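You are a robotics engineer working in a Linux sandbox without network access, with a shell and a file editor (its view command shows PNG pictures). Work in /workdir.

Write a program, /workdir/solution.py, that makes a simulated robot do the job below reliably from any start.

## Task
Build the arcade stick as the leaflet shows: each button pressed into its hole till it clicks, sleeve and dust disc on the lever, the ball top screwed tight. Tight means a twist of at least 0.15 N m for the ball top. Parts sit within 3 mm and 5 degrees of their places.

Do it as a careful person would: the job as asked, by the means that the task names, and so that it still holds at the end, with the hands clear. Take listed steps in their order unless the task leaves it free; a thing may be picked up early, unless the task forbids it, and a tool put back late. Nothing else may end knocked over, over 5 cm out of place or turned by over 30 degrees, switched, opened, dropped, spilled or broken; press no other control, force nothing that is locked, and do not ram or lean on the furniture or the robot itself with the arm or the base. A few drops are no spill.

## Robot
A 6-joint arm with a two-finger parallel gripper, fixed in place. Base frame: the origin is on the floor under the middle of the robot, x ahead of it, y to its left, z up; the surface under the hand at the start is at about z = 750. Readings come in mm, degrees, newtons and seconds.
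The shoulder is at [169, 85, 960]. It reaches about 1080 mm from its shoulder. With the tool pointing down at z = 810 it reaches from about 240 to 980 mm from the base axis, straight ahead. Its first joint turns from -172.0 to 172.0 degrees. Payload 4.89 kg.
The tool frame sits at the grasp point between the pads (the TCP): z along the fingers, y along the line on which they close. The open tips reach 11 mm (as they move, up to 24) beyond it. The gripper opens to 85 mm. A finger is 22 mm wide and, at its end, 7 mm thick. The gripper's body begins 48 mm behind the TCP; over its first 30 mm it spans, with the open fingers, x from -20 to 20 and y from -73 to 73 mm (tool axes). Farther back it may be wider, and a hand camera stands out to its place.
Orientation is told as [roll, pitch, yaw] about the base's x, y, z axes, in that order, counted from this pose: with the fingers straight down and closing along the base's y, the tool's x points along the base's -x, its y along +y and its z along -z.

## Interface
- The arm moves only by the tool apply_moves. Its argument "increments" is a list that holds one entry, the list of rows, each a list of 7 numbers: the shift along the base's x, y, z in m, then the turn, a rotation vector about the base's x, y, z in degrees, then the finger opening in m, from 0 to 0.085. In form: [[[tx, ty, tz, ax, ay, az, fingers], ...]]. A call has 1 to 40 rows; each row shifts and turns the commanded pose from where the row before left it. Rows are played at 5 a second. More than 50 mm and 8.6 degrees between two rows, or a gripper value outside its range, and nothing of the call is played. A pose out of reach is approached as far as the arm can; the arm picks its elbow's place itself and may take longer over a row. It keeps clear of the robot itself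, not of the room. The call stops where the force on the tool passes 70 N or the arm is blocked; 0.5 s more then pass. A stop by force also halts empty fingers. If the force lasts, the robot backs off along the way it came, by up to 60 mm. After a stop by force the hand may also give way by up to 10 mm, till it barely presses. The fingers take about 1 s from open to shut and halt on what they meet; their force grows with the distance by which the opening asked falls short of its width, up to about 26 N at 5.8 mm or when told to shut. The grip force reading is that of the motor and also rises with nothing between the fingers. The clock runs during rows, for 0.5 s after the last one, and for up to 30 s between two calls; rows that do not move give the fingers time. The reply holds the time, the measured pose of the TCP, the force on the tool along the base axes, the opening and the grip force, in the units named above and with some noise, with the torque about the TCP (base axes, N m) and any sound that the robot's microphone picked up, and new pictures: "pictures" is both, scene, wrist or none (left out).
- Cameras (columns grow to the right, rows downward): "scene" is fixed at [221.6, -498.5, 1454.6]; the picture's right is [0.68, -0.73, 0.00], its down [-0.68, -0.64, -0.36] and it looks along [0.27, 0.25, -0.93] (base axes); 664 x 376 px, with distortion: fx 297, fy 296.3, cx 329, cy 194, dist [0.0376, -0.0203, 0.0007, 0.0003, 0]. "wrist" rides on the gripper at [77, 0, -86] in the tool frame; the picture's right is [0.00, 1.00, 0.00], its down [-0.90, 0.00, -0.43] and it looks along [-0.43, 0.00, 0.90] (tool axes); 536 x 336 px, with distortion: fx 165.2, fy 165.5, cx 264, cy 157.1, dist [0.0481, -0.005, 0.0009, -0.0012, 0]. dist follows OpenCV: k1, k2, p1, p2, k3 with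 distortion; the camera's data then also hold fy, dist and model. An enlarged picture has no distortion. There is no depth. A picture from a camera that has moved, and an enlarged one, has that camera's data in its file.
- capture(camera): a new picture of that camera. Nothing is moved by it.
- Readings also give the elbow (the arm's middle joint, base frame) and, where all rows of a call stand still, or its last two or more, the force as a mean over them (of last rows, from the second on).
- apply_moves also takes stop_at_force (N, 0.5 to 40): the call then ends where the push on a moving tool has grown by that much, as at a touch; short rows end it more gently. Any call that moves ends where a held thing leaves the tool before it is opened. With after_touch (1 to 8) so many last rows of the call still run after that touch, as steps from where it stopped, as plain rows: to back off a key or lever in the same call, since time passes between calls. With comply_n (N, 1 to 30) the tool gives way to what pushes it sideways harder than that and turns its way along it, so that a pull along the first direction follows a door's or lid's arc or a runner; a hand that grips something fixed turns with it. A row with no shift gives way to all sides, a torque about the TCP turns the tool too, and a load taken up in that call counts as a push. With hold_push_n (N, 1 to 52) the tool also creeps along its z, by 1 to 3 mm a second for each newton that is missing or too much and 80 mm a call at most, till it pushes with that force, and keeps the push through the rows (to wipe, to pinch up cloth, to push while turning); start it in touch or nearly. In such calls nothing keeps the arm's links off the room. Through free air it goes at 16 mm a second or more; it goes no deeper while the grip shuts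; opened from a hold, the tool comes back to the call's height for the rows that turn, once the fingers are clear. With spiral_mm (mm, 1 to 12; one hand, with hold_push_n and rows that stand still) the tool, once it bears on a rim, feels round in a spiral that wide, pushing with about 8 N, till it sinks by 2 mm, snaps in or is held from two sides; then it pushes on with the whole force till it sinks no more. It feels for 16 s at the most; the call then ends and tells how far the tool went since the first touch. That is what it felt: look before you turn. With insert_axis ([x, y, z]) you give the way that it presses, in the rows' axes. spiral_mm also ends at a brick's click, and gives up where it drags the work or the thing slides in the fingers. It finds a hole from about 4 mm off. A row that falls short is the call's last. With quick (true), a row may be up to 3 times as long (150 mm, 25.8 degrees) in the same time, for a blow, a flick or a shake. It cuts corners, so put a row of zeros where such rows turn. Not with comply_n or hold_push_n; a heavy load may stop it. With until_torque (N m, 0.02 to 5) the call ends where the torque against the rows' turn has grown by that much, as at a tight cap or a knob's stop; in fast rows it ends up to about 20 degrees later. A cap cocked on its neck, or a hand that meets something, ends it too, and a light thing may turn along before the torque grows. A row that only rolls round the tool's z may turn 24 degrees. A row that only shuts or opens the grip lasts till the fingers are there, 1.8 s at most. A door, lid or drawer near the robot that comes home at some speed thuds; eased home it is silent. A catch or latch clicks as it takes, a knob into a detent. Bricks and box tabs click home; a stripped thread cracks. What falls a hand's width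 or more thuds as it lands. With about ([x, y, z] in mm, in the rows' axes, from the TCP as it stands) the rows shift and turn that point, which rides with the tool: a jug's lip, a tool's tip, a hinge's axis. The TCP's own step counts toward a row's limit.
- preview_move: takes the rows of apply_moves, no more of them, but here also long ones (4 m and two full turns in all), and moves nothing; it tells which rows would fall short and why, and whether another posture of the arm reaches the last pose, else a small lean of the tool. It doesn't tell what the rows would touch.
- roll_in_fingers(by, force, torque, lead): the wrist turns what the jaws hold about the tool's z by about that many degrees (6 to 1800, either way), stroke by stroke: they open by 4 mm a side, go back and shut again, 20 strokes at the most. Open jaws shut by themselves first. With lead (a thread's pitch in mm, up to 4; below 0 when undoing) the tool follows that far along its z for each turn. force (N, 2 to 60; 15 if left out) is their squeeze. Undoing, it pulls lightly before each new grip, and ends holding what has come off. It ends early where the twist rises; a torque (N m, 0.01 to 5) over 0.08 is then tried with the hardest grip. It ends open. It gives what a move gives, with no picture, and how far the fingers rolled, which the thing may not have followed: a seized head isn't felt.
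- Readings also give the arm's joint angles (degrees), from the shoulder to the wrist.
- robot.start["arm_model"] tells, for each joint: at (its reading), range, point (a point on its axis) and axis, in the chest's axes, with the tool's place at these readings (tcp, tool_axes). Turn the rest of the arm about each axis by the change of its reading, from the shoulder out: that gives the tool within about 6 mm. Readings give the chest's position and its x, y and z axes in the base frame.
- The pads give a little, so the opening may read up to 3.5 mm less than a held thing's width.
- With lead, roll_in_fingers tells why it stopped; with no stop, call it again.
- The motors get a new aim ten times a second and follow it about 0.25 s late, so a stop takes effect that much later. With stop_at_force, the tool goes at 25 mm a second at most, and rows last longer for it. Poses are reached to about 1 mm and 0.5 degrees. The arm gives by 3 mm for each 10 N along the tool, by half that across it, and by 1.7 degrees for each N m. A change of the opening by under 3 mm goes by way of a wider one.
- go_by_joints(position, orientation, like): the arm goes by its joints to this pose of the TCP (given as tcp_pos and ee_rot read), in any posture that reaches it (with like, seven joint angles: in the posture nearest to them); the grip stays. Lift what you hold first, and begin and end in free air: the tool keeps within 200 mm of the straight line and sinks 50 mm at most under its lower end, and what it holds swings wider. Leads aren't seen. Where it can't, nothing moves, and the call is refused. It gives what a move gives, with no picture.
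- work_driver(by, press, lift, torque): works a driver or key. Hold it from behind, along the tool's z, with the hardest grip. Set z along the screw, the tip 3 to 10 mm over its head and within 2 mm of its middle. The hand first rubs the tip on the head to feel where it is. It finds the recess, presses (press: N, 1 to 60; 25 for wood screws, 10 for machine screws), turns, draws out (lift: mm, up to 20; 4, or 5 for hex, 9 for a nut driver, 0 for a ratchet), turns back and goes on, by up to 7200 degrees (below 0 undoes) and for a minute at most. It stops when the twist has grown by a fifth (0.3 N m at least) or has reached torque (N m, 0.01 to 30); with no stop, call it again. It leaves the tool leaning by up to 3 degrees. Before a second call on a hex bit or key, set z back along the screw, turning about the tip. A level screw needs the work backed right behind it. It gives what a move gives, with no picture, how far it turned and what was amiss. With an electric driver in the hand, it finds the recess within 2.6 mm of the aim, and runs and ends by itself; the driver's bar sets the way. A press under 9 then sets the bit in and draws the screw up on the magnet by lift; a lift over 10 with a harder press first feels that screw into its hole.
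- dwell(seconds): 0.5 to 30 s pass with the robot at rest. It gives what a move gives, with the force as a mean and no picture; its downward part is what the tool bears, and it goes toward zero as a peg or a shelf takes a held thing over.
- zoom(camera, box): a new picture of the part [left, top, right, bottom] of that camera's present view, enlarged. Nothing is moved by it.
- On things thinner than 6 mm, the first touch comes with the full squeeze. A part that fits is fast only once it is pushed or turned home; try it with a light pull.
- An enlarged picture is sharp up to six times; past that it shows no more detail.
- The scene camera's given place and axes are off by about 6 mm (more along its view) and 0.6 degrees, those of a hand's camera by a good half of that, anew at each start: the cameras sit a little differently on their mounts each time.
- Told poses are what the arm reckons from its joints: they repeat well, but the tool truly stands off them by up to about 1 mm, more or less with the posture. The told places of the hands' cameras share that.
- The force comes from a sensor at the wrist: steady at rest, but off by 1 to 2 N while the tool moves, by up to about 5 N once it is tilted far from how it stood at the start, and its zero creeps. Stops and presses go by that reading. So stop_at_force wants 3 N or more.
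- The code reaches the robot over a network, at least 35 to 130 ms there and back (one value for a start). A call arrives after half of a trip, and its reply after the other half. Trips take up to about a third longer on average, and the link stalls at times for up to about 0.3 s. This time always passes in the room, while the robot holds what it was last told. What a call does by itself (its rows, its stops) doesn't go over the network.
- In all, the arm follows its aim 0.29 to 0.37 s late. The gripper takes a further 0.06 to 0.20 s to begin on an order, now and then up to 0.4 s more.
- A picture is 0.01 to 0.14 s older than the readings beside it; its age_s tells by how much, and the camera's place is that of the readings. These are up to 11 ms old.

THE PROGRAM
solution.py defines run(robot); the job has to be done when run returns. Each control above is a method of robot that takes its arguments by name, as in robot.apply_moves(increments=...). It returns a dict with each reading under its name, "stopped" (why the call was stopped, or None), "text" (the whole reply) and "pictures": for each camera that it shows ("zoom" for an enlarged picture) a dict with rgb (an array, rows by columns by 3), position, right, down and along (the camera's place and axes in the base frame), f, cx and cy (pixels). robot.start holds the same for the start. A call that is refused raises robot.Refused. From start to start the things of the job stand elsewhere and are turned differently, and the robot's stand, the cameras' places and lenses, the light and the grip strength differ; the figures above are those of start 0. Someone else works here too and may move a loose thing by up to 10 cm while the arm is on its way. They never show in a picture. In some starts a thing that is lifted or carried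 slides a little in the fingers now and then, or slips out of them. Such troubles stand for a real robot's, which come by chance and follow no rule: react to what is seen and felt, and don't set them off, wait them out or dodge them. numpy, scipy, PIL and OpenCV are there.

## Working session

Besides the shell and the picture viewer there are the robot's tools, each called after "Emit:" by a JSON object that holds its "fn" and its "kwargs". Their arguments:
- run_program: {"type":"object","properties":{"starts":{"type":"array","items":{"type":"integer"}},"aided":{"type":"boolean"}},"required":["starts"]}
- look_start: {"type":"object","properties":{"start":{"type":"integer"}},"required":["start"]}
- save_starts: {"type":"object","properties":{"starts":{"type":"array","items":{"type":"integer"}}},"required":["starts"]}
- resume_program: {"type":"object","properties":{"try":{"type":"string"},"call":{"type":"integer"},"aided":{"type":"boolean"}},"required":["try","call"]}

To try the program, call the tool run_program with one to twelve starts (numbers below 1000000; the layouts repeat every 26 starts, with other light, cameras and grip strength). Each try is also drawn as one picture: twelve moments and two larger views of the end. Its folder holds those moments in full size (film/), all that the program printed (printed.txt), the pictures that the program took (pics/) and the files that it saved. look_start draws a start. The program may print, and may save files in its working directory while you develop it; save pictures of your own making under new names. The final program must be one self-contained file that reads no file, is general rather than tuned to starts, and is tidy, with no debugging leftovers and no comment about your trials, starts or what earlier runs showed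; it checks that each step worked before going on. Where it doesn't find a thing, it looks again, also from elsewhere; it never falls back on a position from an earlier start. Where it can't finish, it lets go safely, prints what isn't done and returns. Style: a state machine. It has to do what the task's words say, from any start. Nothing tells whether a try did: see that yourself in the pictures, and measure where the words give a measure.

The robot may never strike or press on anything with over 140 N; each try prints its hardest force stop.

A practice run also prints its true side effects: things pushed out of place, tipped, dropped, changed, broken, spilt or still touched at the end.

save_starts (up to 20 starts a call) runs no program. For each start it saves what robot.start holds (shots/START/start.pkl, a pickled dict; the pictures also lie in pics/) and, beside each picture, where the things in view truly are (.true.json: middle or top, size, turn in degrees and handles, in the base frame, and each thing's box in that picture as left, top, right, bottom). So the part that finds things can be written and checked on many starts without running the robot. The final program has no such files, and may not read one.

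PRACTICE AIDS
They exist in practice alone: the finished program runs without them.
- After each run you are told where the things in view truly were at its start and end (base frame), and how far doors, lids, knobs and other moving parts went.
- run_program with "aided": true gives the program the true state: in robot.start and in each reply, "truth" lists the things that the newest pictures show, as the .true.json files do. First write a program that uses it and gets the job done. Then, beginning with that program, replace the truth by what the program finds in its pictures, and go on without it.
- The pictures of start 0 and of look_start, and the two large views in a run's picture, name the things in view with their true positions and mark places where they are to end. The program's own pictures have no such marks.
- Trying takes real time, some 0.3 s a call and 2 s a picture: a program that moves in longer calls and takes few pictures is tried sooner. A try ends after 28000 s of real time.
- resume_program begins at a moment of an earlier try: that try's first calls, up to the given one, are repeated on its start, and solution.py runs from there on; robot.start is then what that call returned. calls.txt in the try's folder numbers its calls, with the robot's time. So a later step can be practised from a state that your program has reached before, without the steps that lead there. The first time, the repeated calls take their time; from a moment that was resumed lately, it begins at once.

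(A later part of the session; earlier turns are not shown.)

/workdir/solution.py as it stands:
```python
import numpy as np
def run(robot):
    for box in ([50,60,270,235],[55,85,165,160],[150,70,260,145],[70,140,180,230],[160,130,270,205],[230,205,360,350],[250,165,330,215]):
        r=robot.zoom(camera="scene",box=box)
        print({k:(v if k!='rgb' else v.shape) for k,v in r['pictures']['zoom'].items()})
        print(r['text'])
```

View /workdir/pics/m.png

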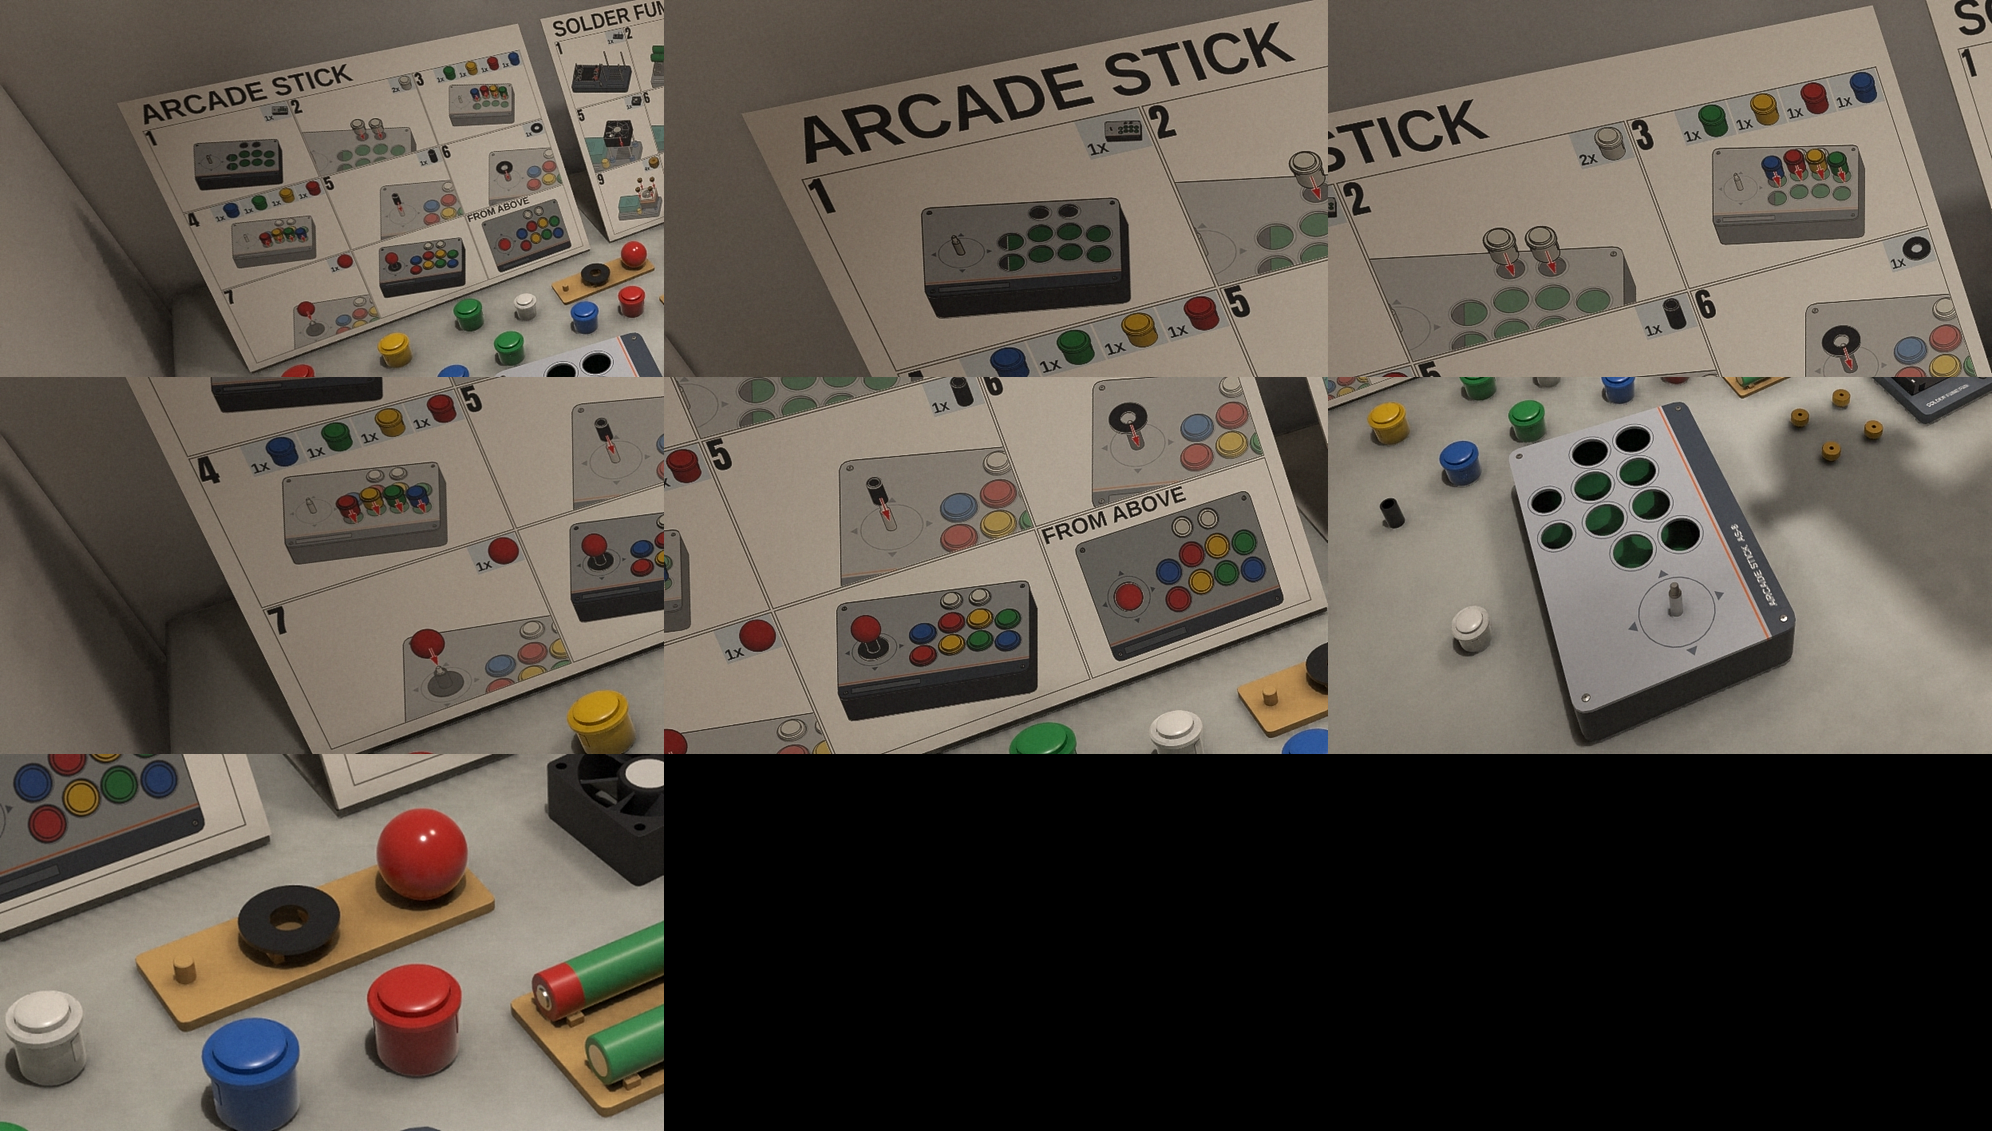

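View /workdir/runs/004_start4/film.png

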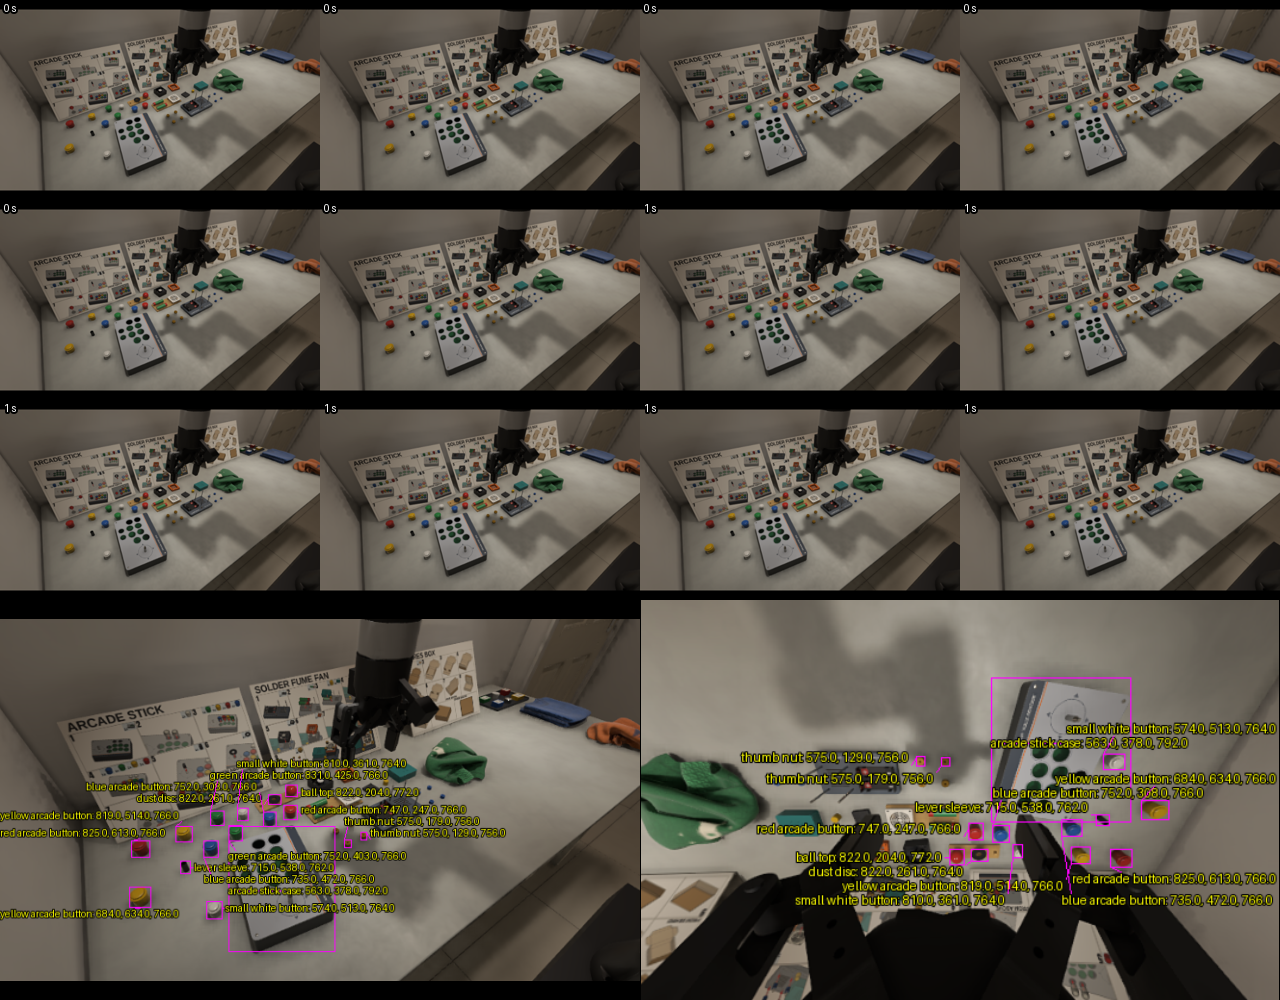

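```bash
cd /workdir && python3 -c "
import pickle, json, numpy as np, cv2
import itertools
for i in range(26):
    t=json.load(open(f'shots/{i}/pics/000_scene.true.json'))['things']
    t2=json.load(open(f'shots/{i}/pics/000_wrist.true.json'))['things']
    g=lambda n:[x for x in t if x['name']==n]
    d=g('dust disc')[0]; b=g('ball top')[0]; s=g('lever sleeve')[0]; c=g('arcade stick case')[0]
    P=np.array([x['centre'][:2] for x in t if x['name'] not in('arcade stick case','thumb nut')])
    r=np.linalg.norm(P,axis=1)
    D=np.linalg.norm(P[:,None]-P[None],axis=2)+1e4*np.eye(len(P))
    a=np.radians(c['yaw']);R=np.array([[np.cos(a),-np.sin(a)],[np.sin(a),np.cos(a)]])
    L=(P-c['centre'][:2])@R
    dc=np.linalg.norm(np.maximum(np.abs(L)-[120,80],0),axis=1)
    print(i,len(t2),'disc',d['foot_top_z'],d['yaw'],d['tilt'],'ball',b['foot_top_z'],b['tilt'],round(np.linalg.norm(np.subtract(b['centre'],d['centre'])[:2])),'slv',s['foot_top_z'],s['tilt'],'r',r.min().round(),r.max().round(),'mind',D.min().round(),'dcase',dc.min().round(),'tilts',max(x['tilt'] for x in t), len(P))
"
python3 - <<'EOF'
import pickle, json, numpy as np, cv2
# layouts in the bench frame (from the strip's direction)
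M=np.full((1500,2000,3),255,np.uint8)
col={'red':(0,0,255),'blue':(255,0,0),'green':(0,160,0),'yellow':(0,200,255),'small':(150,150,150),'lever':(0,0,0),'dust':(60,60,60),'ball':(200,0,200),'thumb':(0,100,150)}
for i in range(26):
    t=json.load(open(f'/workdir/shots/{i}/pics/000_scene.true.json'))['things']
    d=[x for x in t if x['name']=='dust disc'][0]
    a=np.radians(d['yaw']);R=np.array([[np.cos(a),-np.sin(a)],[np.sin(a),np.cos(a)]])
    o=np.array([i%6*330+220,i//6*300+40])
    def px(p):
        q=(np.array(p[:2])-d['centre'][:2])@R
        return tuple((o+np.array([q[0],-q[1]])*0.3).astype(int).tolist())
    for x in t:
        if x['name']=='arcade stick case':
            b=np.radians(x['yaw']);Q=np.array([[np.cos(b),-np.sin(b)],[np.sin(b),np.cos(b)]])
            pts=[px(np.array(x['centre'][:2])+Q@[u,v]) for u,v in((-120,-80),(120,-80),(120,80),(-120,80))]
            cv2.polylines(M,[np.array(pts)],True,(0,0,0)); cv2.circle(M,px(np.array(x['centre'][:2])+Q@[-75,0]),2,(0,0,0),-1)
        else: cv2.circle(M,px(x['centre']),int(x['size'][0]*0.15+.5),col[x['name'].split()[0]],-1)
    cv2.circle(M,px([0,0]),12,(0,0,0),1); cv2.line(M,px([0,0]),px([100,0]),(0,0,255))
    s=pickle.load(open(f'/workdir/shots/{i}/start.pkl','rb'))
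    cv2.drawMarker(M,px(s['tcp_pos']),(0,128,0),0,8)
    cv2.putText(M,str(i),(o[0]-200,o[1]),0,0.6,(0,0,0))
cv2.imwrite('/workdir/pics/m.png',M)
EOF
```

```text
0 16 disc [763.0, 765.0] -133.0 0 ball [755.0, 788.0] 0 57 slv [750.0, 775.0] 0 r 663.0 871.0 mind 51.0 dcase 40.0 tilts 0 13
1 16 disc [763.0, 765.0] 180.0 0 ball [738.0, 795.0] 115 111 slv [750.0, 775.0] 0 r 688.0 988.0 mind 57.0 dcase 56.0 tilts 115 15
2 16 disc [763.0, 765.0] -51.0 0 ball [750.0, 783.0] 0 125 slv [750.0, 775.0] 0 r 699.0 913.0 mind 68.0 dcase 57.0 tilts 0 13
3 16 disc [763.0, 765.0] -92.0 0 ball [755.0, 788.0] 0 62 slv [750.0, 775.0] 0 r 768.0 1066.0 mind 58.0 dcase 39.0 tilts 0 13
4 16 disc [763.0, 765.0] -90.0 0 ball [755.0, 788.0] 0 57 slv [750.0, 775.0] 0 r 770.0 1028.0 mind 57.0 dcase 53.0 tilts 0 13
5 16 disc [763.0, 765.0] -83.0 0 ball [755.0, 788.0] 0 57 slv [750.0, 775.0] 0 r 788.0 1052.0 mind 45.0 dcase 73.0 tilts 0 13
6 16 disc [763.0, 765.0] -45.0 0 ball [750.0, 783.0] 0 91 slv [750.0, 775.0] 0 r 714.0 909.0 mind 47.0 dcase 45.0 tilts 0 13
7 16 disc [763.0, 765.0] -84.0 0 ball [755.0, 788.0] 0 57 slv [750.0, 775.0] 0 r 662.0 990.0 mind 57.0 dcase 52.0 tilts 0 13
8 16 disc [763.0, 765.0] -90.0 0 ball [750.0, 783.0] 0 121 slv [750.0, 775.0] 0 r 732.0 1039.0 mind 62.0 dcase 49.0 tilts 0 13
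9 16 disc [763.0, 765.0] -179.0 0 ball [750.0, 783.0] 0 94 slv [750.0, 775.0] 0 r 566.0 912.0 mind 55.0 dcase 42.0 tilts 0 13
10 16 disc [763.0, 765.0] -146.0 0 ball [750.0, 783.0] 0 117 slv [750.0, 775.0] 0 r 728.0 898.0 mind 48.0 dcase 52.0 tilts 0 13
11 16 disc [763.0, 765.0] -96.0 0 ball [755.0, 788.0] 0 56 slv [750.0, 775.0] 0 r 581.0 1040.0 mind 56.0 dcase 55.0 tilts 0 15
12 16 disc [763.0, 765.0] -89.0 0 ball [755.0, 788.0] 0 57 slv [750.0, 775.0] 0 r 758.0 1044.0 mind 57.0 dcase 65.0 tilts 0 13
13 16 disc [763.0, 765.0] -90.0 0 ball [739.0, 794.0] 64 102 slv [750.0, 775.0] 0 r 595.0 1052.0 mind 57.0 dcase 79.0 tilts 64 13
14 16 disc [763.0, 765.0] -88.0 0 ball [738.0, 795.0] 115 114 slv [750.0, 775.0] 0 r 652.0 911.0 mind 49.0 dcase 38.0 tilts 115 14
15 14 disc [763.0, 765.0] -95.0 0 ball [750.0, 783.0] 0 92 slv [750.0, 775.0] 0 r 693.0 934.0 mind 53.0 dcase 62.0 tilts 0 13
16 14 disc [763.0, 765.0] -81.0 0 ball [755.0, 788.0] 0 58 slv [750.0, 775.0] 0 r 606.0 973.0 mind 56.0 dcase 44.0 tilts 0 13
17 16 disc [763.0, 765.0] -86.0 0 ball [750.0, 783.0] 0 212 slv [750.0, 775.0] 0 r 712.0 976.0 mind 57.0 dcase 43.0 tilts 0 13
18 16 disc [763.0, 765.0] 179.0 0 ball [755.0, 788.0] 0 57 slv [750.0, 775.0] 0 r 668.0 1004.0 mind 38.0 dcase 45.0 tilts 0 15
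19 16 disc [763.0, 765.0] -90.0 0 ball [743.0, 789.0] 115 112 slv [750.0, 775.0] 0 r 673.0 934.0 mind 52.0 dcase 60.0 tilts 115 13
20 14 disc [763.0, 765.0] -134.0 0 ball [738.0, 795.0] 111 110 slv [750.0, 775.0] 0 r 653.0 935.0 mind 45.0 dcase 53.0 tilts 111 13
21 16 disc [763.0, 765.0] -88.0 0 ball [755.0, 788.0] 0 71 slv [750.0, 775.0] 0 r 696.0 901.0 mind 48.0 dcase 37.0 tilts 0 14
22 14 disc [763.0, 765.0] -90.0 0 ball [755.0, 788.0] 0 57 slv [750.0, 775.0] 0 r 713.0 928.0 mind 42.0 dcase 51.0 tilts 0 13
23 14 disc [763.0, 765.0] -97.0 0 ball [755.0, 788.0] 0 56 slv [755.0, 780.0] 0 r 749.0 1026.0 mind 43.0 dcase 39.0 tilts 0 13
24 16 disc [763.0, 765.0] 180.0 0 ball [755.0, 788.0] 0 57 slv [750.0, 775.0] 0 r 728.0 952.0 mind 56.0 dcase 73.0 tilts 0 13
25 16 disc [763.0, 765.0] -87.0 0 ball [750.0, 783.0] 0 95 slv [750.0, 775.0] 0 r 779.0 1022.0 mind 54.0 dcase 39.0 tilts 0 13Traceback (most recent call last):
  File "<stdin>", line 18, in <module>
KeyError: 'cell'
```

View /workdir/pics/m.png

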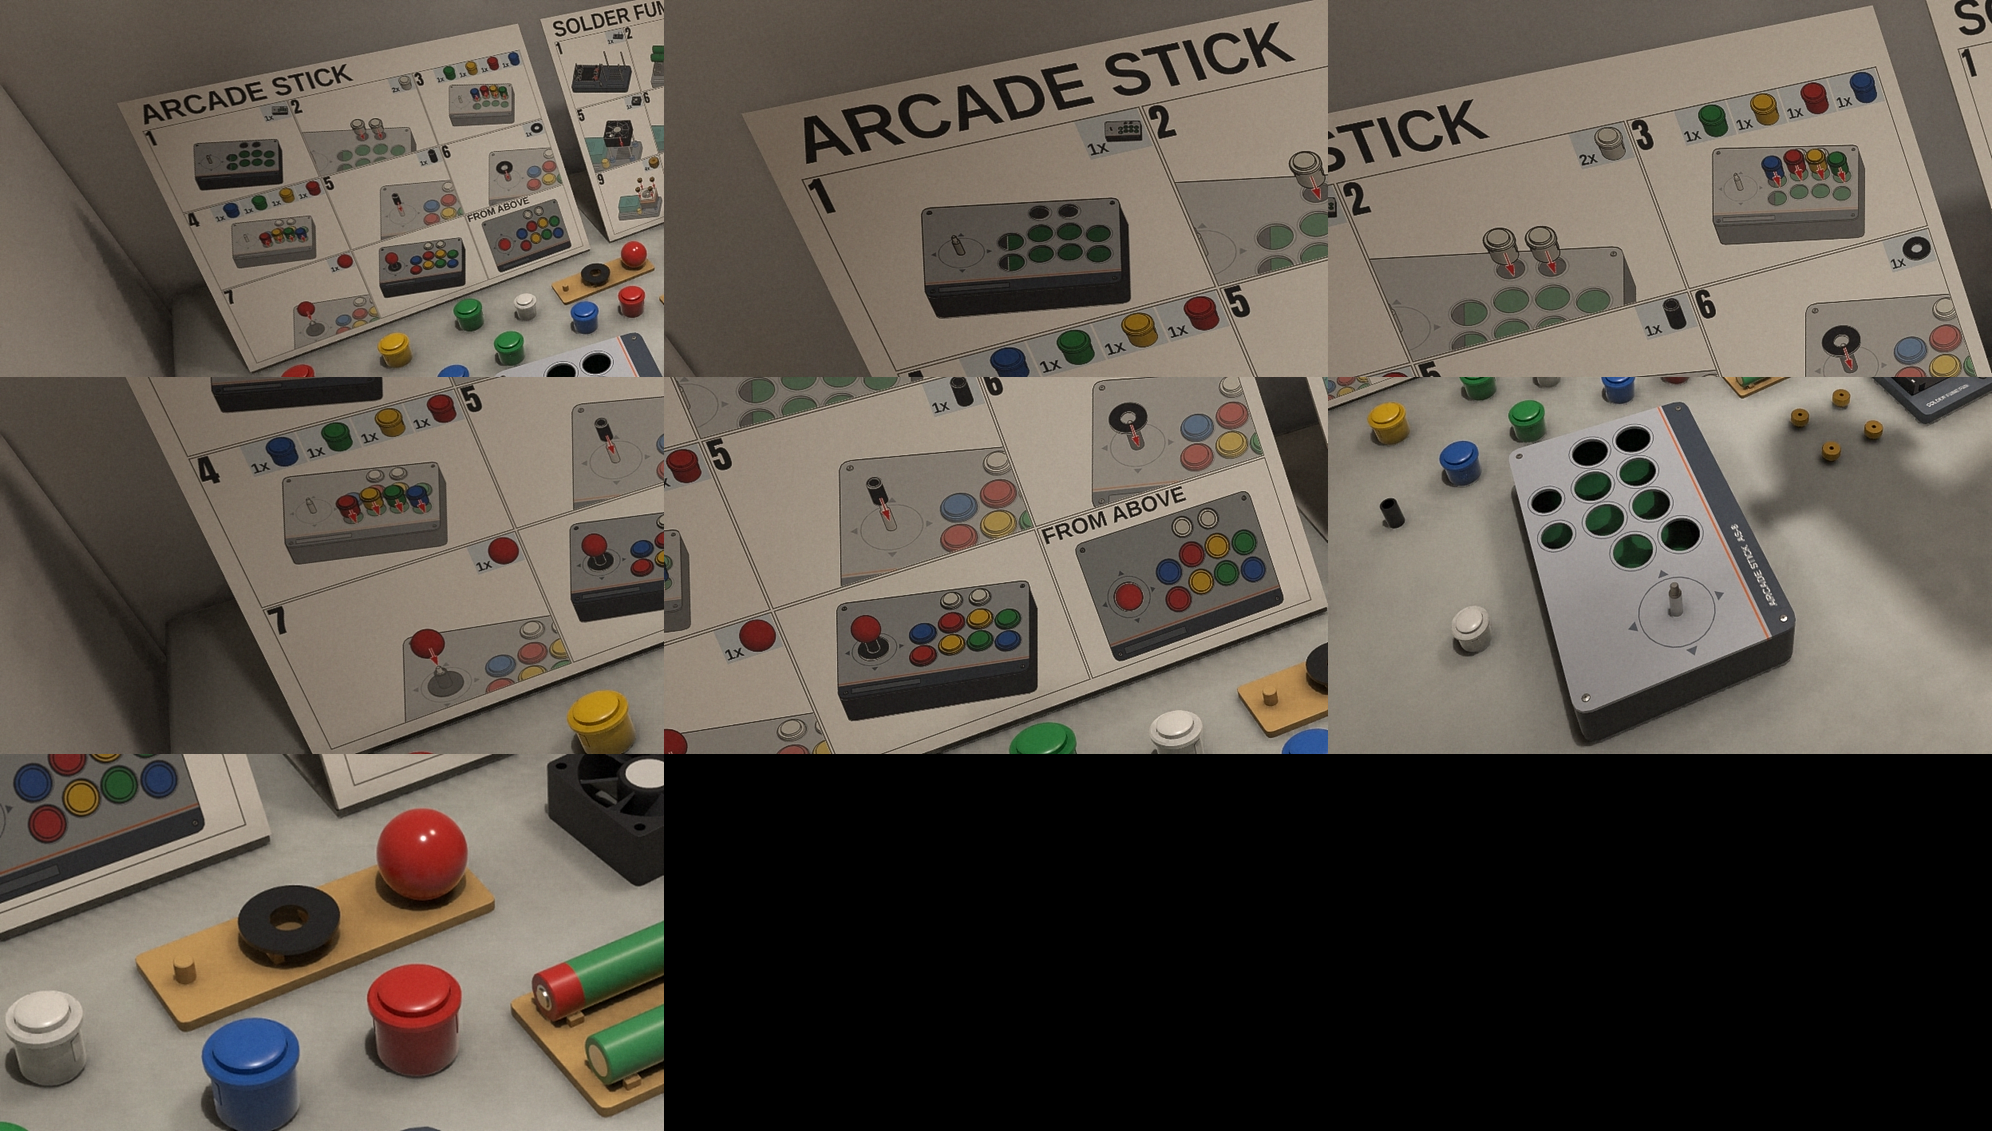

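```bash
cd /workdir && python3 - <<'EOF'
import pickle, json, numpy as np, cv2
M=np.full((1300,1700,3),255,np.uint8)
col={'red':(0,0,255),'blue':(255,0,0),'green':(0,160,0),'yellow':(0,200,255),'small':(150,150,150),'lever':(0,0,0),'dust':(60,60,60),'ball':(200,0,200),'thumb':(0,100,150)}
for i in range(26):
    t=json.load(open(f'/workdir/shots/{i}/pics/000_scene.true.json'))['things']
    d=[x for x in t if x['name']=='dust disc'][0]
    a=np.radians(d['yaw']);R=np.array([[np.cos(a),-np.sin(a)],[np.sin(a),np.cos(a)]])
    o=np.array([i%6*280+180,i//6*260+30])
    def px(p):
        q=(np.array(p[:2])-d['centre'][:2])@R
        return tuple((o+np.array([q[0],-q[1]])*0.26).astype(int).tolist())
    for x in t:
        if x['name']=='arcade stick case':
            b=np.radians(x['yaw']);Q=np.array([[np.cos(b),-np.sin(b)],[np.sin(b),np.cos(b)]])
            pts=[px(np.array(x['centre'][:2])+Q@[u,v]) for u,v in((-120,-80),(120,-80),(120,80),(-120,80))]
            cv2.polylines(M,[np.array(pts)],True,(0,0,0)); cv2.circle(M,px(np.array(x['centre'][:2])+Q@[-75,0]),2,(0,0,0),-1)
        else: cv2.circle(M,px(x['centre']),4,col.get(x['name'].split()[0],(255,255,0)),-1)
    cv2.circle(M,px([60,0]),int(920*.26),(200,200,200),1) if 0 else None
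    pts=[px(np.array([60,0])+920*np.array([np.cos(u),np.sin(u)])) for u in np.arctan2(d['centre'][1],d['centre'][0]-60)+np.linspace(-.2,.6,20)]
    cv2.polylines(M,[np.array(pts)],False,(180,180,180))
    cv2.circle(M,px([60,0]),12,(0,0,0),1); cv2.line(M,px([60,0]),px([160,0]),(0,0,255))
    s=pickle.load(open(f'/workdir/shots/{i}/start.pkl','rb'))
    cv2.drawMarker(M,px(s['tcp_pos']),(0,128,0),0,8)
    cv2.putText(M,str(i),(o[0]-170,o[1]),0,0.6,(0,0,0))
    far=[(x['name'].split()[0],round(np.hypot(x['centre'][0]-60,x['centre'][1]))) for x in t if np.hypot(x['centre'][0]-60,x['centre'][1])>905]
    print(i,far,s['arm_model']['point'][0],s['chest position'],[x['name'] for x in t if x['name'].split()[0] not in col and 'case' not in x['name']])
cv2.imwrite('/workdir/pics/m.png',M)
EOF
```

```text
0 [] [60.0, 0.0, 0.0] [-0.0, 0.1, 960.0] []
1 [('red', 948), ('yellow', 914), ('fume', 931)] [60.0, 0.0, 0.0] [-0.0, -0.0, 959.9] ['cell cover', 'fume fan leaflet']
2 [] [60.0, 0.0, 0.0] [0.1, 0.1, 959.7] ['fume fan base']
3 [('red', 917), ('yellow', 945), ('blue', 1025), ('small', 905)] [60.0, 0.0, 0.0] [-0.1, -0.0, 960.0] []
4 [('red', 980), ('yellow', 917)] [60.0, 0.0, 0.0] [0.0, 0.1, 959.9] []
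5 [('red', 1004), ('yellow', 951), ('green', 969)] [60.0, 0.0, 0.0] [0.1, 0.0, 959.9] []
6 [] [60.0, 0.0, 0.0] [-0.1, -0.1, 960.2] []
7 [('yellow', 948)] [60.0, 0.0, 0.0] [-0.1, -0.0, 960.1] []
8 [('red', 997), ('green', 923)] [60.0, 0.0, 0.0] [0.1, 0.2, 960.1] []
9 [] [60.0, 0.0, 0.0] [0.0, 0.2, 959.9] []
10 [] [60.0, 0.0, 0.0] [-0.0, -0.1, 960.1] []
11 [('yellow', 999)] [60.0, 0.0, 0.0] [0.1, -0.1, 959.8] ['speed knob', 'carbon filter']
12 [('yellow', 1002), ('small', 957)] [60.0, 0.0, 0.0] [0.0, -0.0, 960.0] []
13 [('red', 1016), ('yellow', 971), ('green', 913)] [60.0, 0.0, 0.0] [0.0, -0.0, 960.0] []
14 [] [60.0, 0.0, 0.0] [0.1, 0.0, 960.3] ['fume fan base']
15 [] [60.0, 0.0, 0.0] [0.0, 0.0, 960.1] []
16 [('green', 929)] [60.0, 0.0, 0.0] [0.1, -0.0, 960.0] []
17 [('small', 938)] [60.0, 0.0, 0.0] [-0.0, 0.1, 959.8] []
18 [('red', 967)] [60.0, 0.0, 0.0] [-0.0, -0.1, 960.0] ['round cell', 'round cell']
19 [] [60.0, 0.0, 0.0] [-0.1, 0.0, 960.1] []
20 [] [60.0, 0.0, 0.0] [0.1, 0.1, 960.0] []
21 [] [60.0, 0.0, 0.0] [-0.0, 0.1, 959.9] ['round cell']
22 [] [60.0, 0.0, 0.0] [0.1, 0.0, 960.0] []
23 [('yellow', 935), ('small', 985)] [60.0, 0.0, 0.0] [-0.1, 0.1, 959.9] []
24 [('yellow', 914)] [60.0, 0.0, 0.0] [-0.3, -0.2, 960.0] []
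25 [('yellow', 915), ('small', 979)] [60.0, 0.0, 0.0] [-0.0, 0.1, 960.0] []
```

View /workdir/pics/m.png

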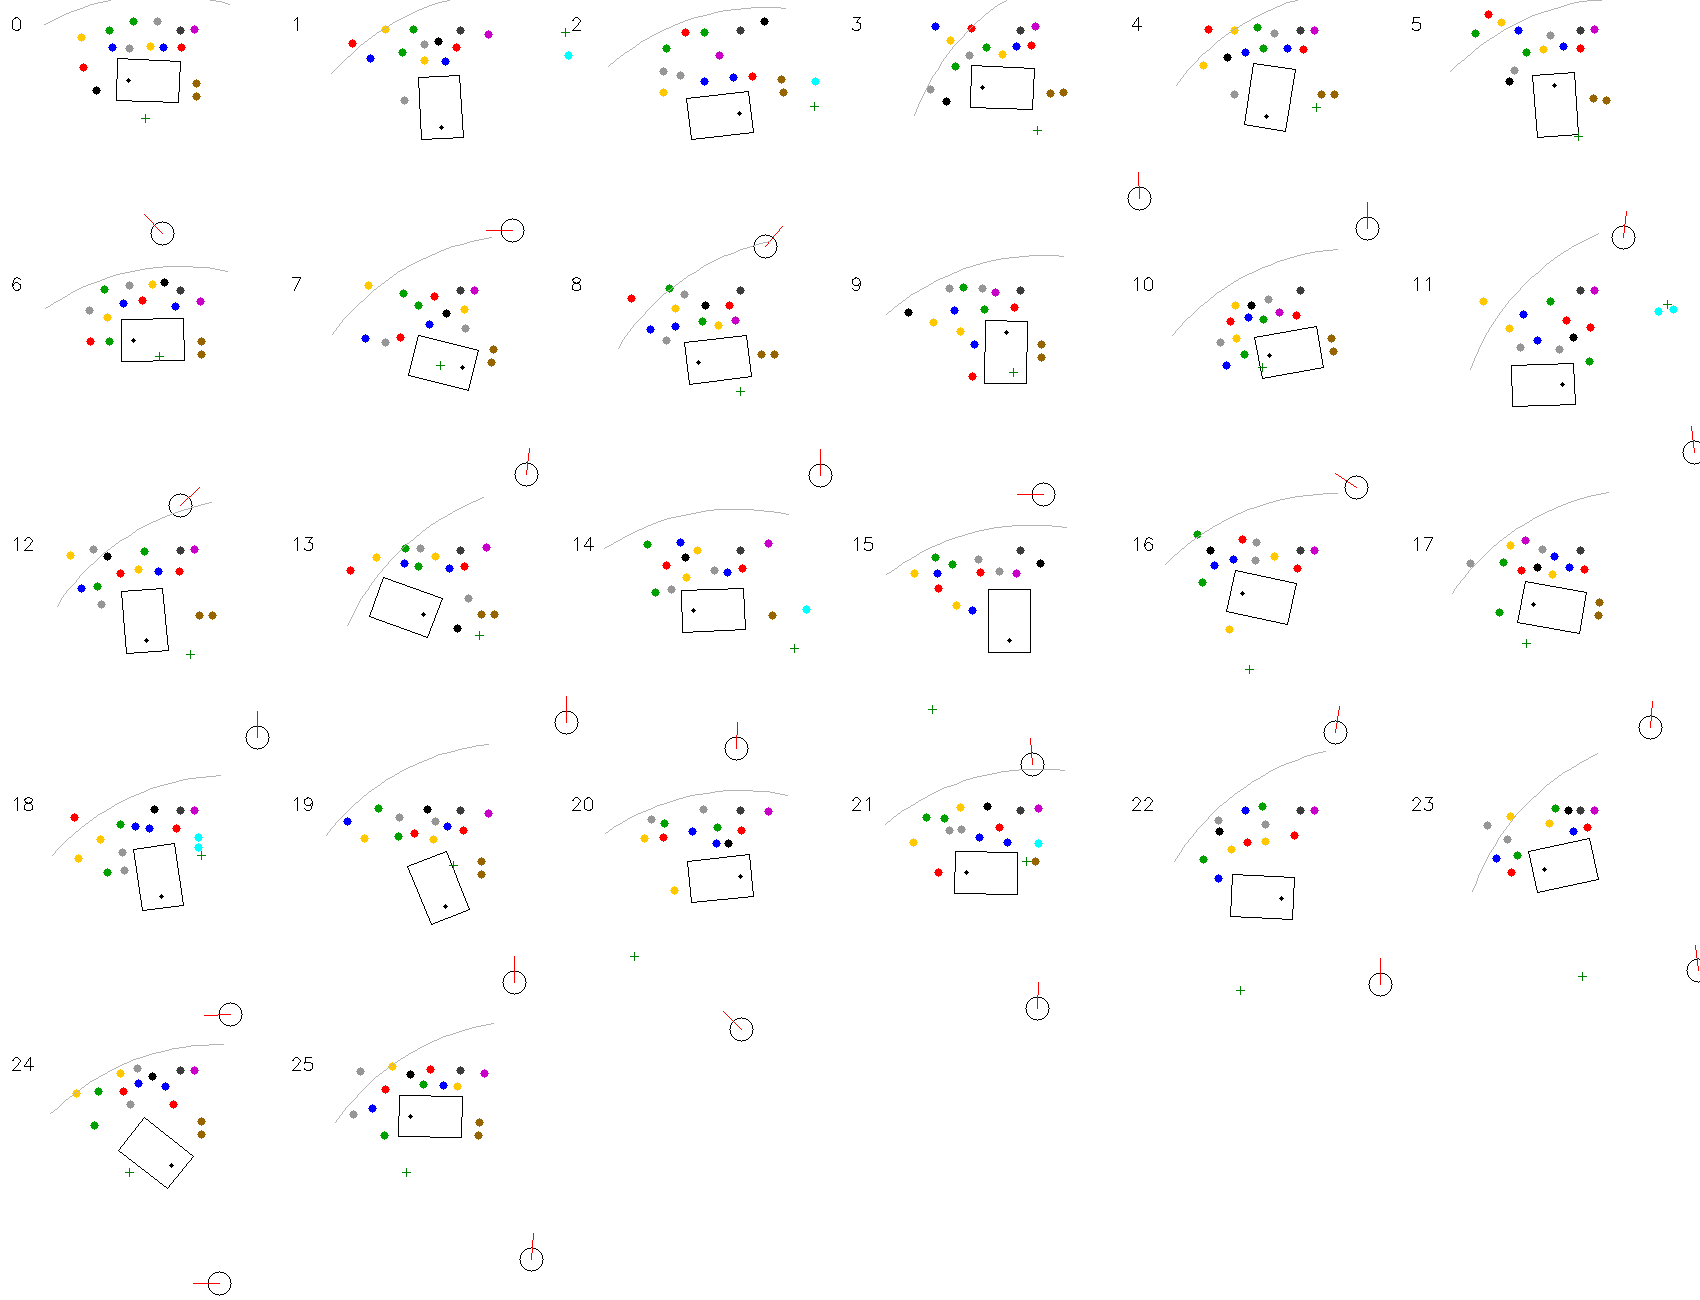

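```bash
mkdir -p /workdir/dev && cd /workdir && cat > dev/xlib.py <<'EOF'
import numpy as np, pickle, time
from scipy.spatial.transform import Rotation as Rot
R0=np.diag([-1.,1.,-1.])
def ori(yaw,lean=0.):
    return Rot.from_euler('z',yaw,degrees=True).as_matrix()@Rot.from_euler('y',-lean,degrees=True).as_matrix()@R0
class X:
    def __init__(s,robot):
        s.robot=robot; s.note(robot.start); s.g=robot.start['grip_width']; s.log=[]
        s.g=min(s.g,85)
    def note(s,r):
        s.r=r
        if 'tcp_pos' in r:
            s.p=np.array(r['tcp_pos']); s.R=Rot.from_euler('xyz',r['ee_rot'],degrees=True).as_matrix()@R0; s.last=r
        return r
    def show(s,tag):
        r=s.last
        print(tag,'t',r['time'],'p',r['tcp_pos'],'r',r['ee_rot'],'F',r['contact_force'],'T',r['wrist_torque'],'g',r['grip_width'],r['gripper_force'],'stop',r['stopped'],{k:v for k,v in r.items() if k not in('time','tcp_pos','ee_rot','contact_force','wrist_torque','grip_width','gripper_force','stopped','text','pictures','joint angles','elbow','chest position','chest axes','truth','arm_model')})
    def move(s,p=None,R=None,g=None,step=30,still=0,**kw):
        p=s.p if p is None else np.array(p,float); R=s.R if R is None else R
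        if g is not None: s.g=g
        d=p-s.p; w=Rot.from_matrix(R@s.R.T).as_rotvec(degrees=True)
        n=int(max(1,np.ceil(np.linalg.norm(d)/step),np.ceil(np.linalg.norm(w)/8)))
        rows=[[*(d/n/1000).tolist(),*(w/n).tolist(),s.g/1000]]*n+[[0,0,0,0,0,0,s.g/1000]]*still
        for i in range(0,len(rows),40):
            s.note(s.robot.apply_moves(increments=[rows[i:i+40]],**kw))
            if s.r['stopped']: break
        return s.r
    def pix(s,pic,P):
        v=np.array(P,float)-pic['position']
        z=v@pic['along']; x=v@pic['right']/z; y=v@pic['down']/z
        k=pic.get('dist',np.zeros(5)); r2=x*x+y*y; q=1+k[0]*r2+k[1]*r2*r2
        return np.array([pic['f']*x*q+pic['cx'],pic['f']*y*q+pic['cy']]),z
    def campose(s):
        b=s.robot.start['pictures']['wrist']; r=s.robot.start
        Rs=Rot.from_euler('xyz',r['ee_rot'],degrees=True).as_matrix()@R0
        o=dict(b); o['position']=s.p+s.R@Rs.T@(b['position']-np.array(r['tcp_pos']))
        for k in('right','down','along'): o[k]=s.R@Rs.T@b[k]
        return o
    def zoom(s,cam,P,mag,tag=''):
        pic=s.campose() if cam=='wrist' else s.robot.start['pictures']['scene']
        H,W=pic['rgb'].shape[:2]
        c,_=s.pix(pic,P); w,h=W/mag/2,H/mag/2
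        c=np.clip(c,[w,h],[W-w,H-h])
        r=s.robot.zoom(camera=cam,box=[c[0]-w,c[1]-h,c[0]+w,c[1]+h])
        z=r['pictures']['zoom']
        s.log.append(dict(tag=tag,cam=cam,pic=z,p=s.p.copy(),R=s.R.copy(),g=s.last['grip_width'],truth=r.get('truth')))
        return z
    def save(s):
        pickle.dump(s.log,open('log.pkl','wb'))
def things(r,name):
    t=r['truth']
    t=t['things'] if isinstance(t,dict) else t
    return [x for x in t if x['name']==name]
EOF
cat > dev/e1.py <<'EOF'
def run(robot):
    x=X(robot)
    print(type(robot.start['truth']),str(robot.start['truth'])[:300])
    c=np.array([563.,378,795])
    x.move([520,330,1000],ori(0)); x.show('a')
    x.move(); x.show('zero')
    x.move(); x.show('zero')
    x.move(x.p+[0.3,0,0]); x.show('0.3')
    x.move(x.p+[0,0,-1]); x.show('-1')
    print(x.r['text'],x.r.keys())
    for yaw,g in((58,85),(-32,85),(-32,35),(-122,0)):
        x.move([520,330,900],ori(yaw),g=g,still=4); x.show('yaw')
        x.zoom('scene',x.p+[0,0,90],2.2,'hand')
    for yaw in(-120,-30,60,150):
        R=ori(yaw); 
        x.move(c+[20,0,90]-R[:,0]*70,R,g=85,still=1); x.show('view')
        x.zoom('wrist',c+[20,0,0],1.6,'case')
    R=ori(30)
    x.move(c+[20,0,250],R); x.show('hi')
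    robot.capture(camera='wrist')
    x.zoom('wrist',[750,420,760],2,'hi')
    x.move(c+[120,30,200],ori(30,25)); x.show('hi')
    r=robot.capture(camera='wrist'); print(r.keys(),r['text'])
    x.zoom('wrist',[750,420,760],2,'hi')
    x.save()
EOF
cat dev/xlib.py dev/e1.py > solution.py
cat > dev/mont.py <<'EOF'
import cv2,glob,sys,numpy as np
def mont(ims,cols,out,scale=1):
    H=max(i.shape[0] for i in ims);W=max(i.shape[1] for i in ims)
    M=np.zeros((H*((len(ims)+cols-1)//cols),W*cols,3),np.uint8)
    for j,im in enumerate(ims): M[j//cols*H:j//cols*H+im.shape[0],j%cols*W:j%cols*W+im.shape[1]]=im
    if scale!=1: M=cv2.resize(M,None,fx=scale,fy=scale,interpolation=cv2.INTER_AREA)
    cv2.imwrite(out,M)
if __name__=='__main__':
    d=sys.argv[1]; sel=sys.argv[2]; cols=int(sys.argv[3]); scale=float(sys.argv[4]) if len(sys.argv)>4 else 1; gam=float(sys.argv[5]) if len(sys.argv)>5 else 1
    d=sorted(glob.glob(f'/workdir/runs/{d}*'))[-1]
    ns=[]
    for s in sel.split(','):
        a=s.split('-'); ns+=list(range(int(a[0]),int(a[-1])+1))
    ims=[]
    for n in ns:
        for f in sorted(glob.glob(f'{d}/pics/{n:03d}_*.png')):
            im=cv2.imread(f); im=(255*(im/255)**gam).astype(np.uint8); cv2.putText(im,str(n),(3,18),0,.6,(0,255,255),2); ims.append(im)
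    mont(ims,cols,'/workdir/pics/m.png',scale)
EOF
```

```text
(no output)
```

Emit:
{"fn": "run_program", "kwargs": {"starts": [4], "aided": true}}

```text
start 4: the program ran to its end; ended at 36 s after 27 calls; force stops 0; side effects: none; picture: runs/005_start4/film.png
truly, at the start (base frame, mm): arcade stick case middle [563.0, 378.0, 792.0], turned -9.0 degrees; lever sleeve middle [715.0, 538.0, 762.0], turned -3.0 degrees; dust disc middle [822.0, 261.0, 764.0], turned -90.0 degrees; blue arcade button middle [752.0, 308.0, 766.0], turned -85.0 degrees; red arcade button middle [825.0, 613.0, 766.0], turned 46.0 degrees; yellow arcade button middle [819.0, 514.0, 766.0], turned 123.0 degrees; green arcade button middle [752.0, 403.0, 766.0], turned 170.0 degrees; red arcade button middle [747.0, 247.0, 766.0], turned 56.0 degrees; yellow arcade button middle [684.0, 634.0, 766.0], turned -152.0 degrees; green arcade button middle [831.0, 425.0, 766.0], turned -101.0 degrees; blue arcade button middle [735.0, 472.0, 766.0], turned 169.0 degrees; small white button middle [574.0, 513.0, 764.0], turned -7.0 degrees; small white button middle [810.0, 361.0, 764.0], turned -143.0 degrees; ball top middle [822.0, 204.0, 772.0], turned -90.0 degrees; thumb nut middle [575.0, 179.0, 756.0], turned -90.0 degrees; thumb nut middle [575.0, 129.0, 756.0], turned -90.0 degrees
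truly, at the end (base frame, mm): arcade stick case middle [495.0, 323.0, 792.0], turned -7.0 degrees; lever sleeve middle [715.0, 538.0, 762.0], turned -3.0 degrees; dust disc middle [822.0, 261.0, 764.0], turned -90.0 degrees; blue arcade button middle [752.0, 308.0, 766.0], turned -85.0 degrees; red arcade button middle [825.0, 613.0, 766.0], turned 46.0 degrees; yellow arcade button middle [819.0, 514.0, 766.0], turned 123.0 degrees; green arcade button middle [752.0, 403.0, 766.0], turned 170.0 degrees; red arcade button middle [747.0, 247.0, 766.0], turned 56.0 degrees; yellow arcade button middle [684.0, 634.0, 766.0], turned -152.0 degrees; green arcade button middle [831.0, 425.0, 766.0], turned -101.0 degrees; blue arcade button middle [735.0, 472.0, 766.0], turned 169.0 degrees; small white button middle [574.0, 513.0, 764.0], turned -7.0 degrees; small white button middle [810.0, 361.0, 764.0], turned -143.0 degrees; ball top middle [822.0, 204.0, 772.0], turned -90.0 degrees; lever parts holder middle [822.0, 250.0, 757.0], turned -90.0 degrees; round cell middle [696.0, 171.0, 764.0], turned -90.0 degrees
 angles: [22.0, 11.1, 0.0, 99.2, 110.3, 90.0, 21.9]
elbow: [133.0, 37.2, 1377.1]
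joints allow a turn about the tool's z of: [150.0, -190.0]
chest position: [0.0, 0.1, 959.9]
chest axes: [[1.0, 0.0, 0.0], [0.0, 1.0, 0.0], [0.0, 0.0, 1.0]] dict_keys(['stopped', 'text', 'time', 'tcp_pos', 'ee_rot', 'contact_force', 'wrist_torque', 'grip_width', 'gripper_force', 'joint angles', 'elbow', "joints allow a turn about the tool's z of", 'chest position', 'chest axes', 'truth', 'pictures'])
yaw t 8.7 p [519.6, 330.0, 900.7] r [0.1, 0.2, 58.0] F [-0.3, 0.5, 0.6] T [-0.07, -0.05, 0.0] g 85.2 0.1 stop None {'mean force': [-0.05, 0.23, 0.28], "joints allow a turn about the tool's z of": [210.0, -140.0]}
yaw t 12.8 p [520.0, 329.9, 899.7] r [0.0, -0.1, -31.9] F [0.0, 0.3, 0.2] T [-0.04, 0.01, -0.02] g 85.2 0.1 stop None {'mean force': [-0.1, 0.16, 0.12], "joints allow a turn about the tool's z of": [120.0, -230.0]}
yaw t 14.6 p [520.0, 329.9, 899.8] r [0.0, -0.1, -31.8] F [0.2, 0.2, 0.1] T [-0.02, 0.04, -0.01] g 35.2 0.0 stop None {'mean force': [-0.1, 0.27, 0.02], "joints allow a turn about the tool's z of": [120.0, -230.0]}
yaw t 18.7 p [519.9, 330.0, 899.7] r [-0.1, -0.1, -122.1] F [0.5, 0.6, 0.4] T [-0.09, 0.06, 0.0] g 0.0 25.9 stop None {'mean force': [0.08, 0.43, 0.12], "joints allow a turn about the tool's z of": [30.0, -320.0]}
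view t 20.1 p [548.2, 317.3, 884.7] r [0.0, 0.1, -120.2] F [-0.4, -0.2, 0.5] T [0.01, -0.04, 0.0] g 74.0 0.0 stop None {"joints allow a turn about the tool's z of": [30.0, -310.0]}
view t 23.6 p [644.3, 342.5, 884.7] r [-0.2, 0.1, -29.9] F [-0.5, 0.2, -0.2] T [-0.06, -0.07, -0.01] g 85.2 0.0 stop None {"joints allow a turn about the tool's z of": [120.0, -220.0]}
view t 27.0 p [617.6, 438.7, 885.0] r [0.3, -0.1, 59.9] F [-0.1, -0.3, 0.3] T [0.05, -0.02, 0.0] g 85.2 0.1 stop None {"joints allow a turn about the tool's z of": [200.0, -140.0]}
view t 30.5 p [522.7, 413.1, 884.6] r [0.2, 0.1, 149.9] F [0.1, 0.1, 0.0] T [-0.01, 0.02, -0.01] g 85.2 0.1 stop None {"joints allow a turn about the tool's z of": [290.0, -50.0]}
hi t 34.4 p [582.6, 378.9, 1045.3] r [-0.4, -0.3, 30.4] F [-0.3, -0.1, 0.2] T [0.02, -0.06, -0.02] g 85.2 0.1 stop None {"joints allow a turn about the tool's z of": [180.0, -170.0]}
hi t 36.1 p [683.4, 407.9, 995.2] r [0.2, -24.6, 29.8] F [-0.6, -1.4, 1.3] T [0.15, -0.03, 0.07] g 85.2 0.0 stop None {"joints allow a turn about the tool's z of": [180.0, -160.0]}
dict_keys(['stopped', 'text', 'taken', 'truth', 'pictures']) taken
```

```bash
cd /workdir && head -c 1800 runs/005_start4/printed.txt | cut -c1-200; ls runs/005_start4 runs/005_start4/pics | tr '\n' ' '; cat runs/005_start4/calls.txt | cut -c1-150 | head -8; python3 dev/mont.py 005 1-12 3 1 0.7
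```

```text
<class 'list'> [{'name': 'arcade stick case', 'centre': [563.0, 378.0, 792.0], 'size': [240.0, 160.0, 84.0], 'yaw': -9.0, 'tilt': 0, 'foot_top_z': [750.0, 834.0]}, {'name': 'lever sleeve', 'centre': [
a t 1.7 p [519.8, 330.3, 999.9] r [-0.1, 0.0, 0.0] F [0.0, 0.2, -0.2] T [-0.03, 0.0, 0.01] g 85.2 0.2 stop None {"joints allow a turn about the tool's z of": [150.0, -190.0]}
zero t 2.6 p [519.9, 329.8, 1000.0] r [0.0, 0.0, 0.0] F [0.1, 0.2, 0.1] T [-0.05, 0.02, 0.0] g 85.2 0.1 stop None {'mean force': [0.0, -0.04, 0.1], "joints allow a turn about the tool's z of": [150.0,
zero t 3.5 p [519.9, 329.8, 1000.0] r [0.0, 0.0, 0.0] F [0.2, 0.3, 0.2] T [-0.05, 0.04, 0.0] g 85.2 0.0 stop None {'mean force': [-0.02, 0.03, 0.17], "joints allow a turn about the tool's z of": [150.
0.3 t 4.5 p [519.9, 329.8, 1000.0] r [0.0, 0.0, 0.0] F [0.1, 0.1, 0.1] T [-0.03, 0.02, -0.01] g 85.2 0.0 stop None {"joints allow a turn about the tool's z of": [150.0, -190.0]}
-1 t 5.5 p [519.9, 329.9, 998.8] r [0.0, 0.0, 0.0] F [-0.2, 0.0, 0.1] T [-0.01, -0.01, 0.0] g 85.2 0.0 stop None {"joints allow a turn about the tool's z of": [150.0, -190.0]}
time: 5.5
tcp_pos: [519.9, 329.9, 998.8]
ee_rot: [0.0, 0.0, 0.0]
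contact_force: [-0.2, 0.0, 0.1]
wrist_torque: [-0.01, -0.01, 0.0]
grip_width: 85.2
gripper_force: 0.0
joint angles: [22.0, 11.1, 0.0, 99.2, 110.3, 90.0, 21.9]
elbow: [133.0, 37.2, 1377.1]
joints allow a turn about the tool's z of: [150.0, -190.0]
chest position: [0.0, 0.1, 959.9]
chest axes: [[1.0, 0.0, 0.0], [0.0, 1.0, 0.0], [0.0, 0.0, 1.0]] dict_keys(['stopped', 'text', 'time', 'tcp_pos', 'ee_rot', 'contact_force', 'wrist_torque', 'grip_width', 'gripper_force', 
runs/005_start4: calls.txt film film.png log.pkl pics printed.txt solution.py  runs/005_start4/pics: 000_scene.json 000_scene.png 000_wrist.json 000_wrist.png 008_zoom.json 008_zoom.png 011_zoom.json 011_zoom.png 013_zoom.json 013_zoom.png 016_zoom.json 016_zoom.png 018_zoom.json 018_zoom.png 020_zoom.json 020_zoom.png 023_zoom.json 023_zoom.png 026_zoom.json 026_zoom.png 028_wrist.json 028_wrist.png 029_zoom.json 029_zoom.png 032_wrist.json 032_wrist.png 033_zoom.json 033_zoom.png 1 1.7 s apply_moves
2 2.6 s apply_moves
3 3.5 s apply_moves
4 4.5 s apply_moves
5 5.5 s apply_moves
6 8.7 s apply_moves
7 8.8 s zoom
8 12.8 s apply_moves
```

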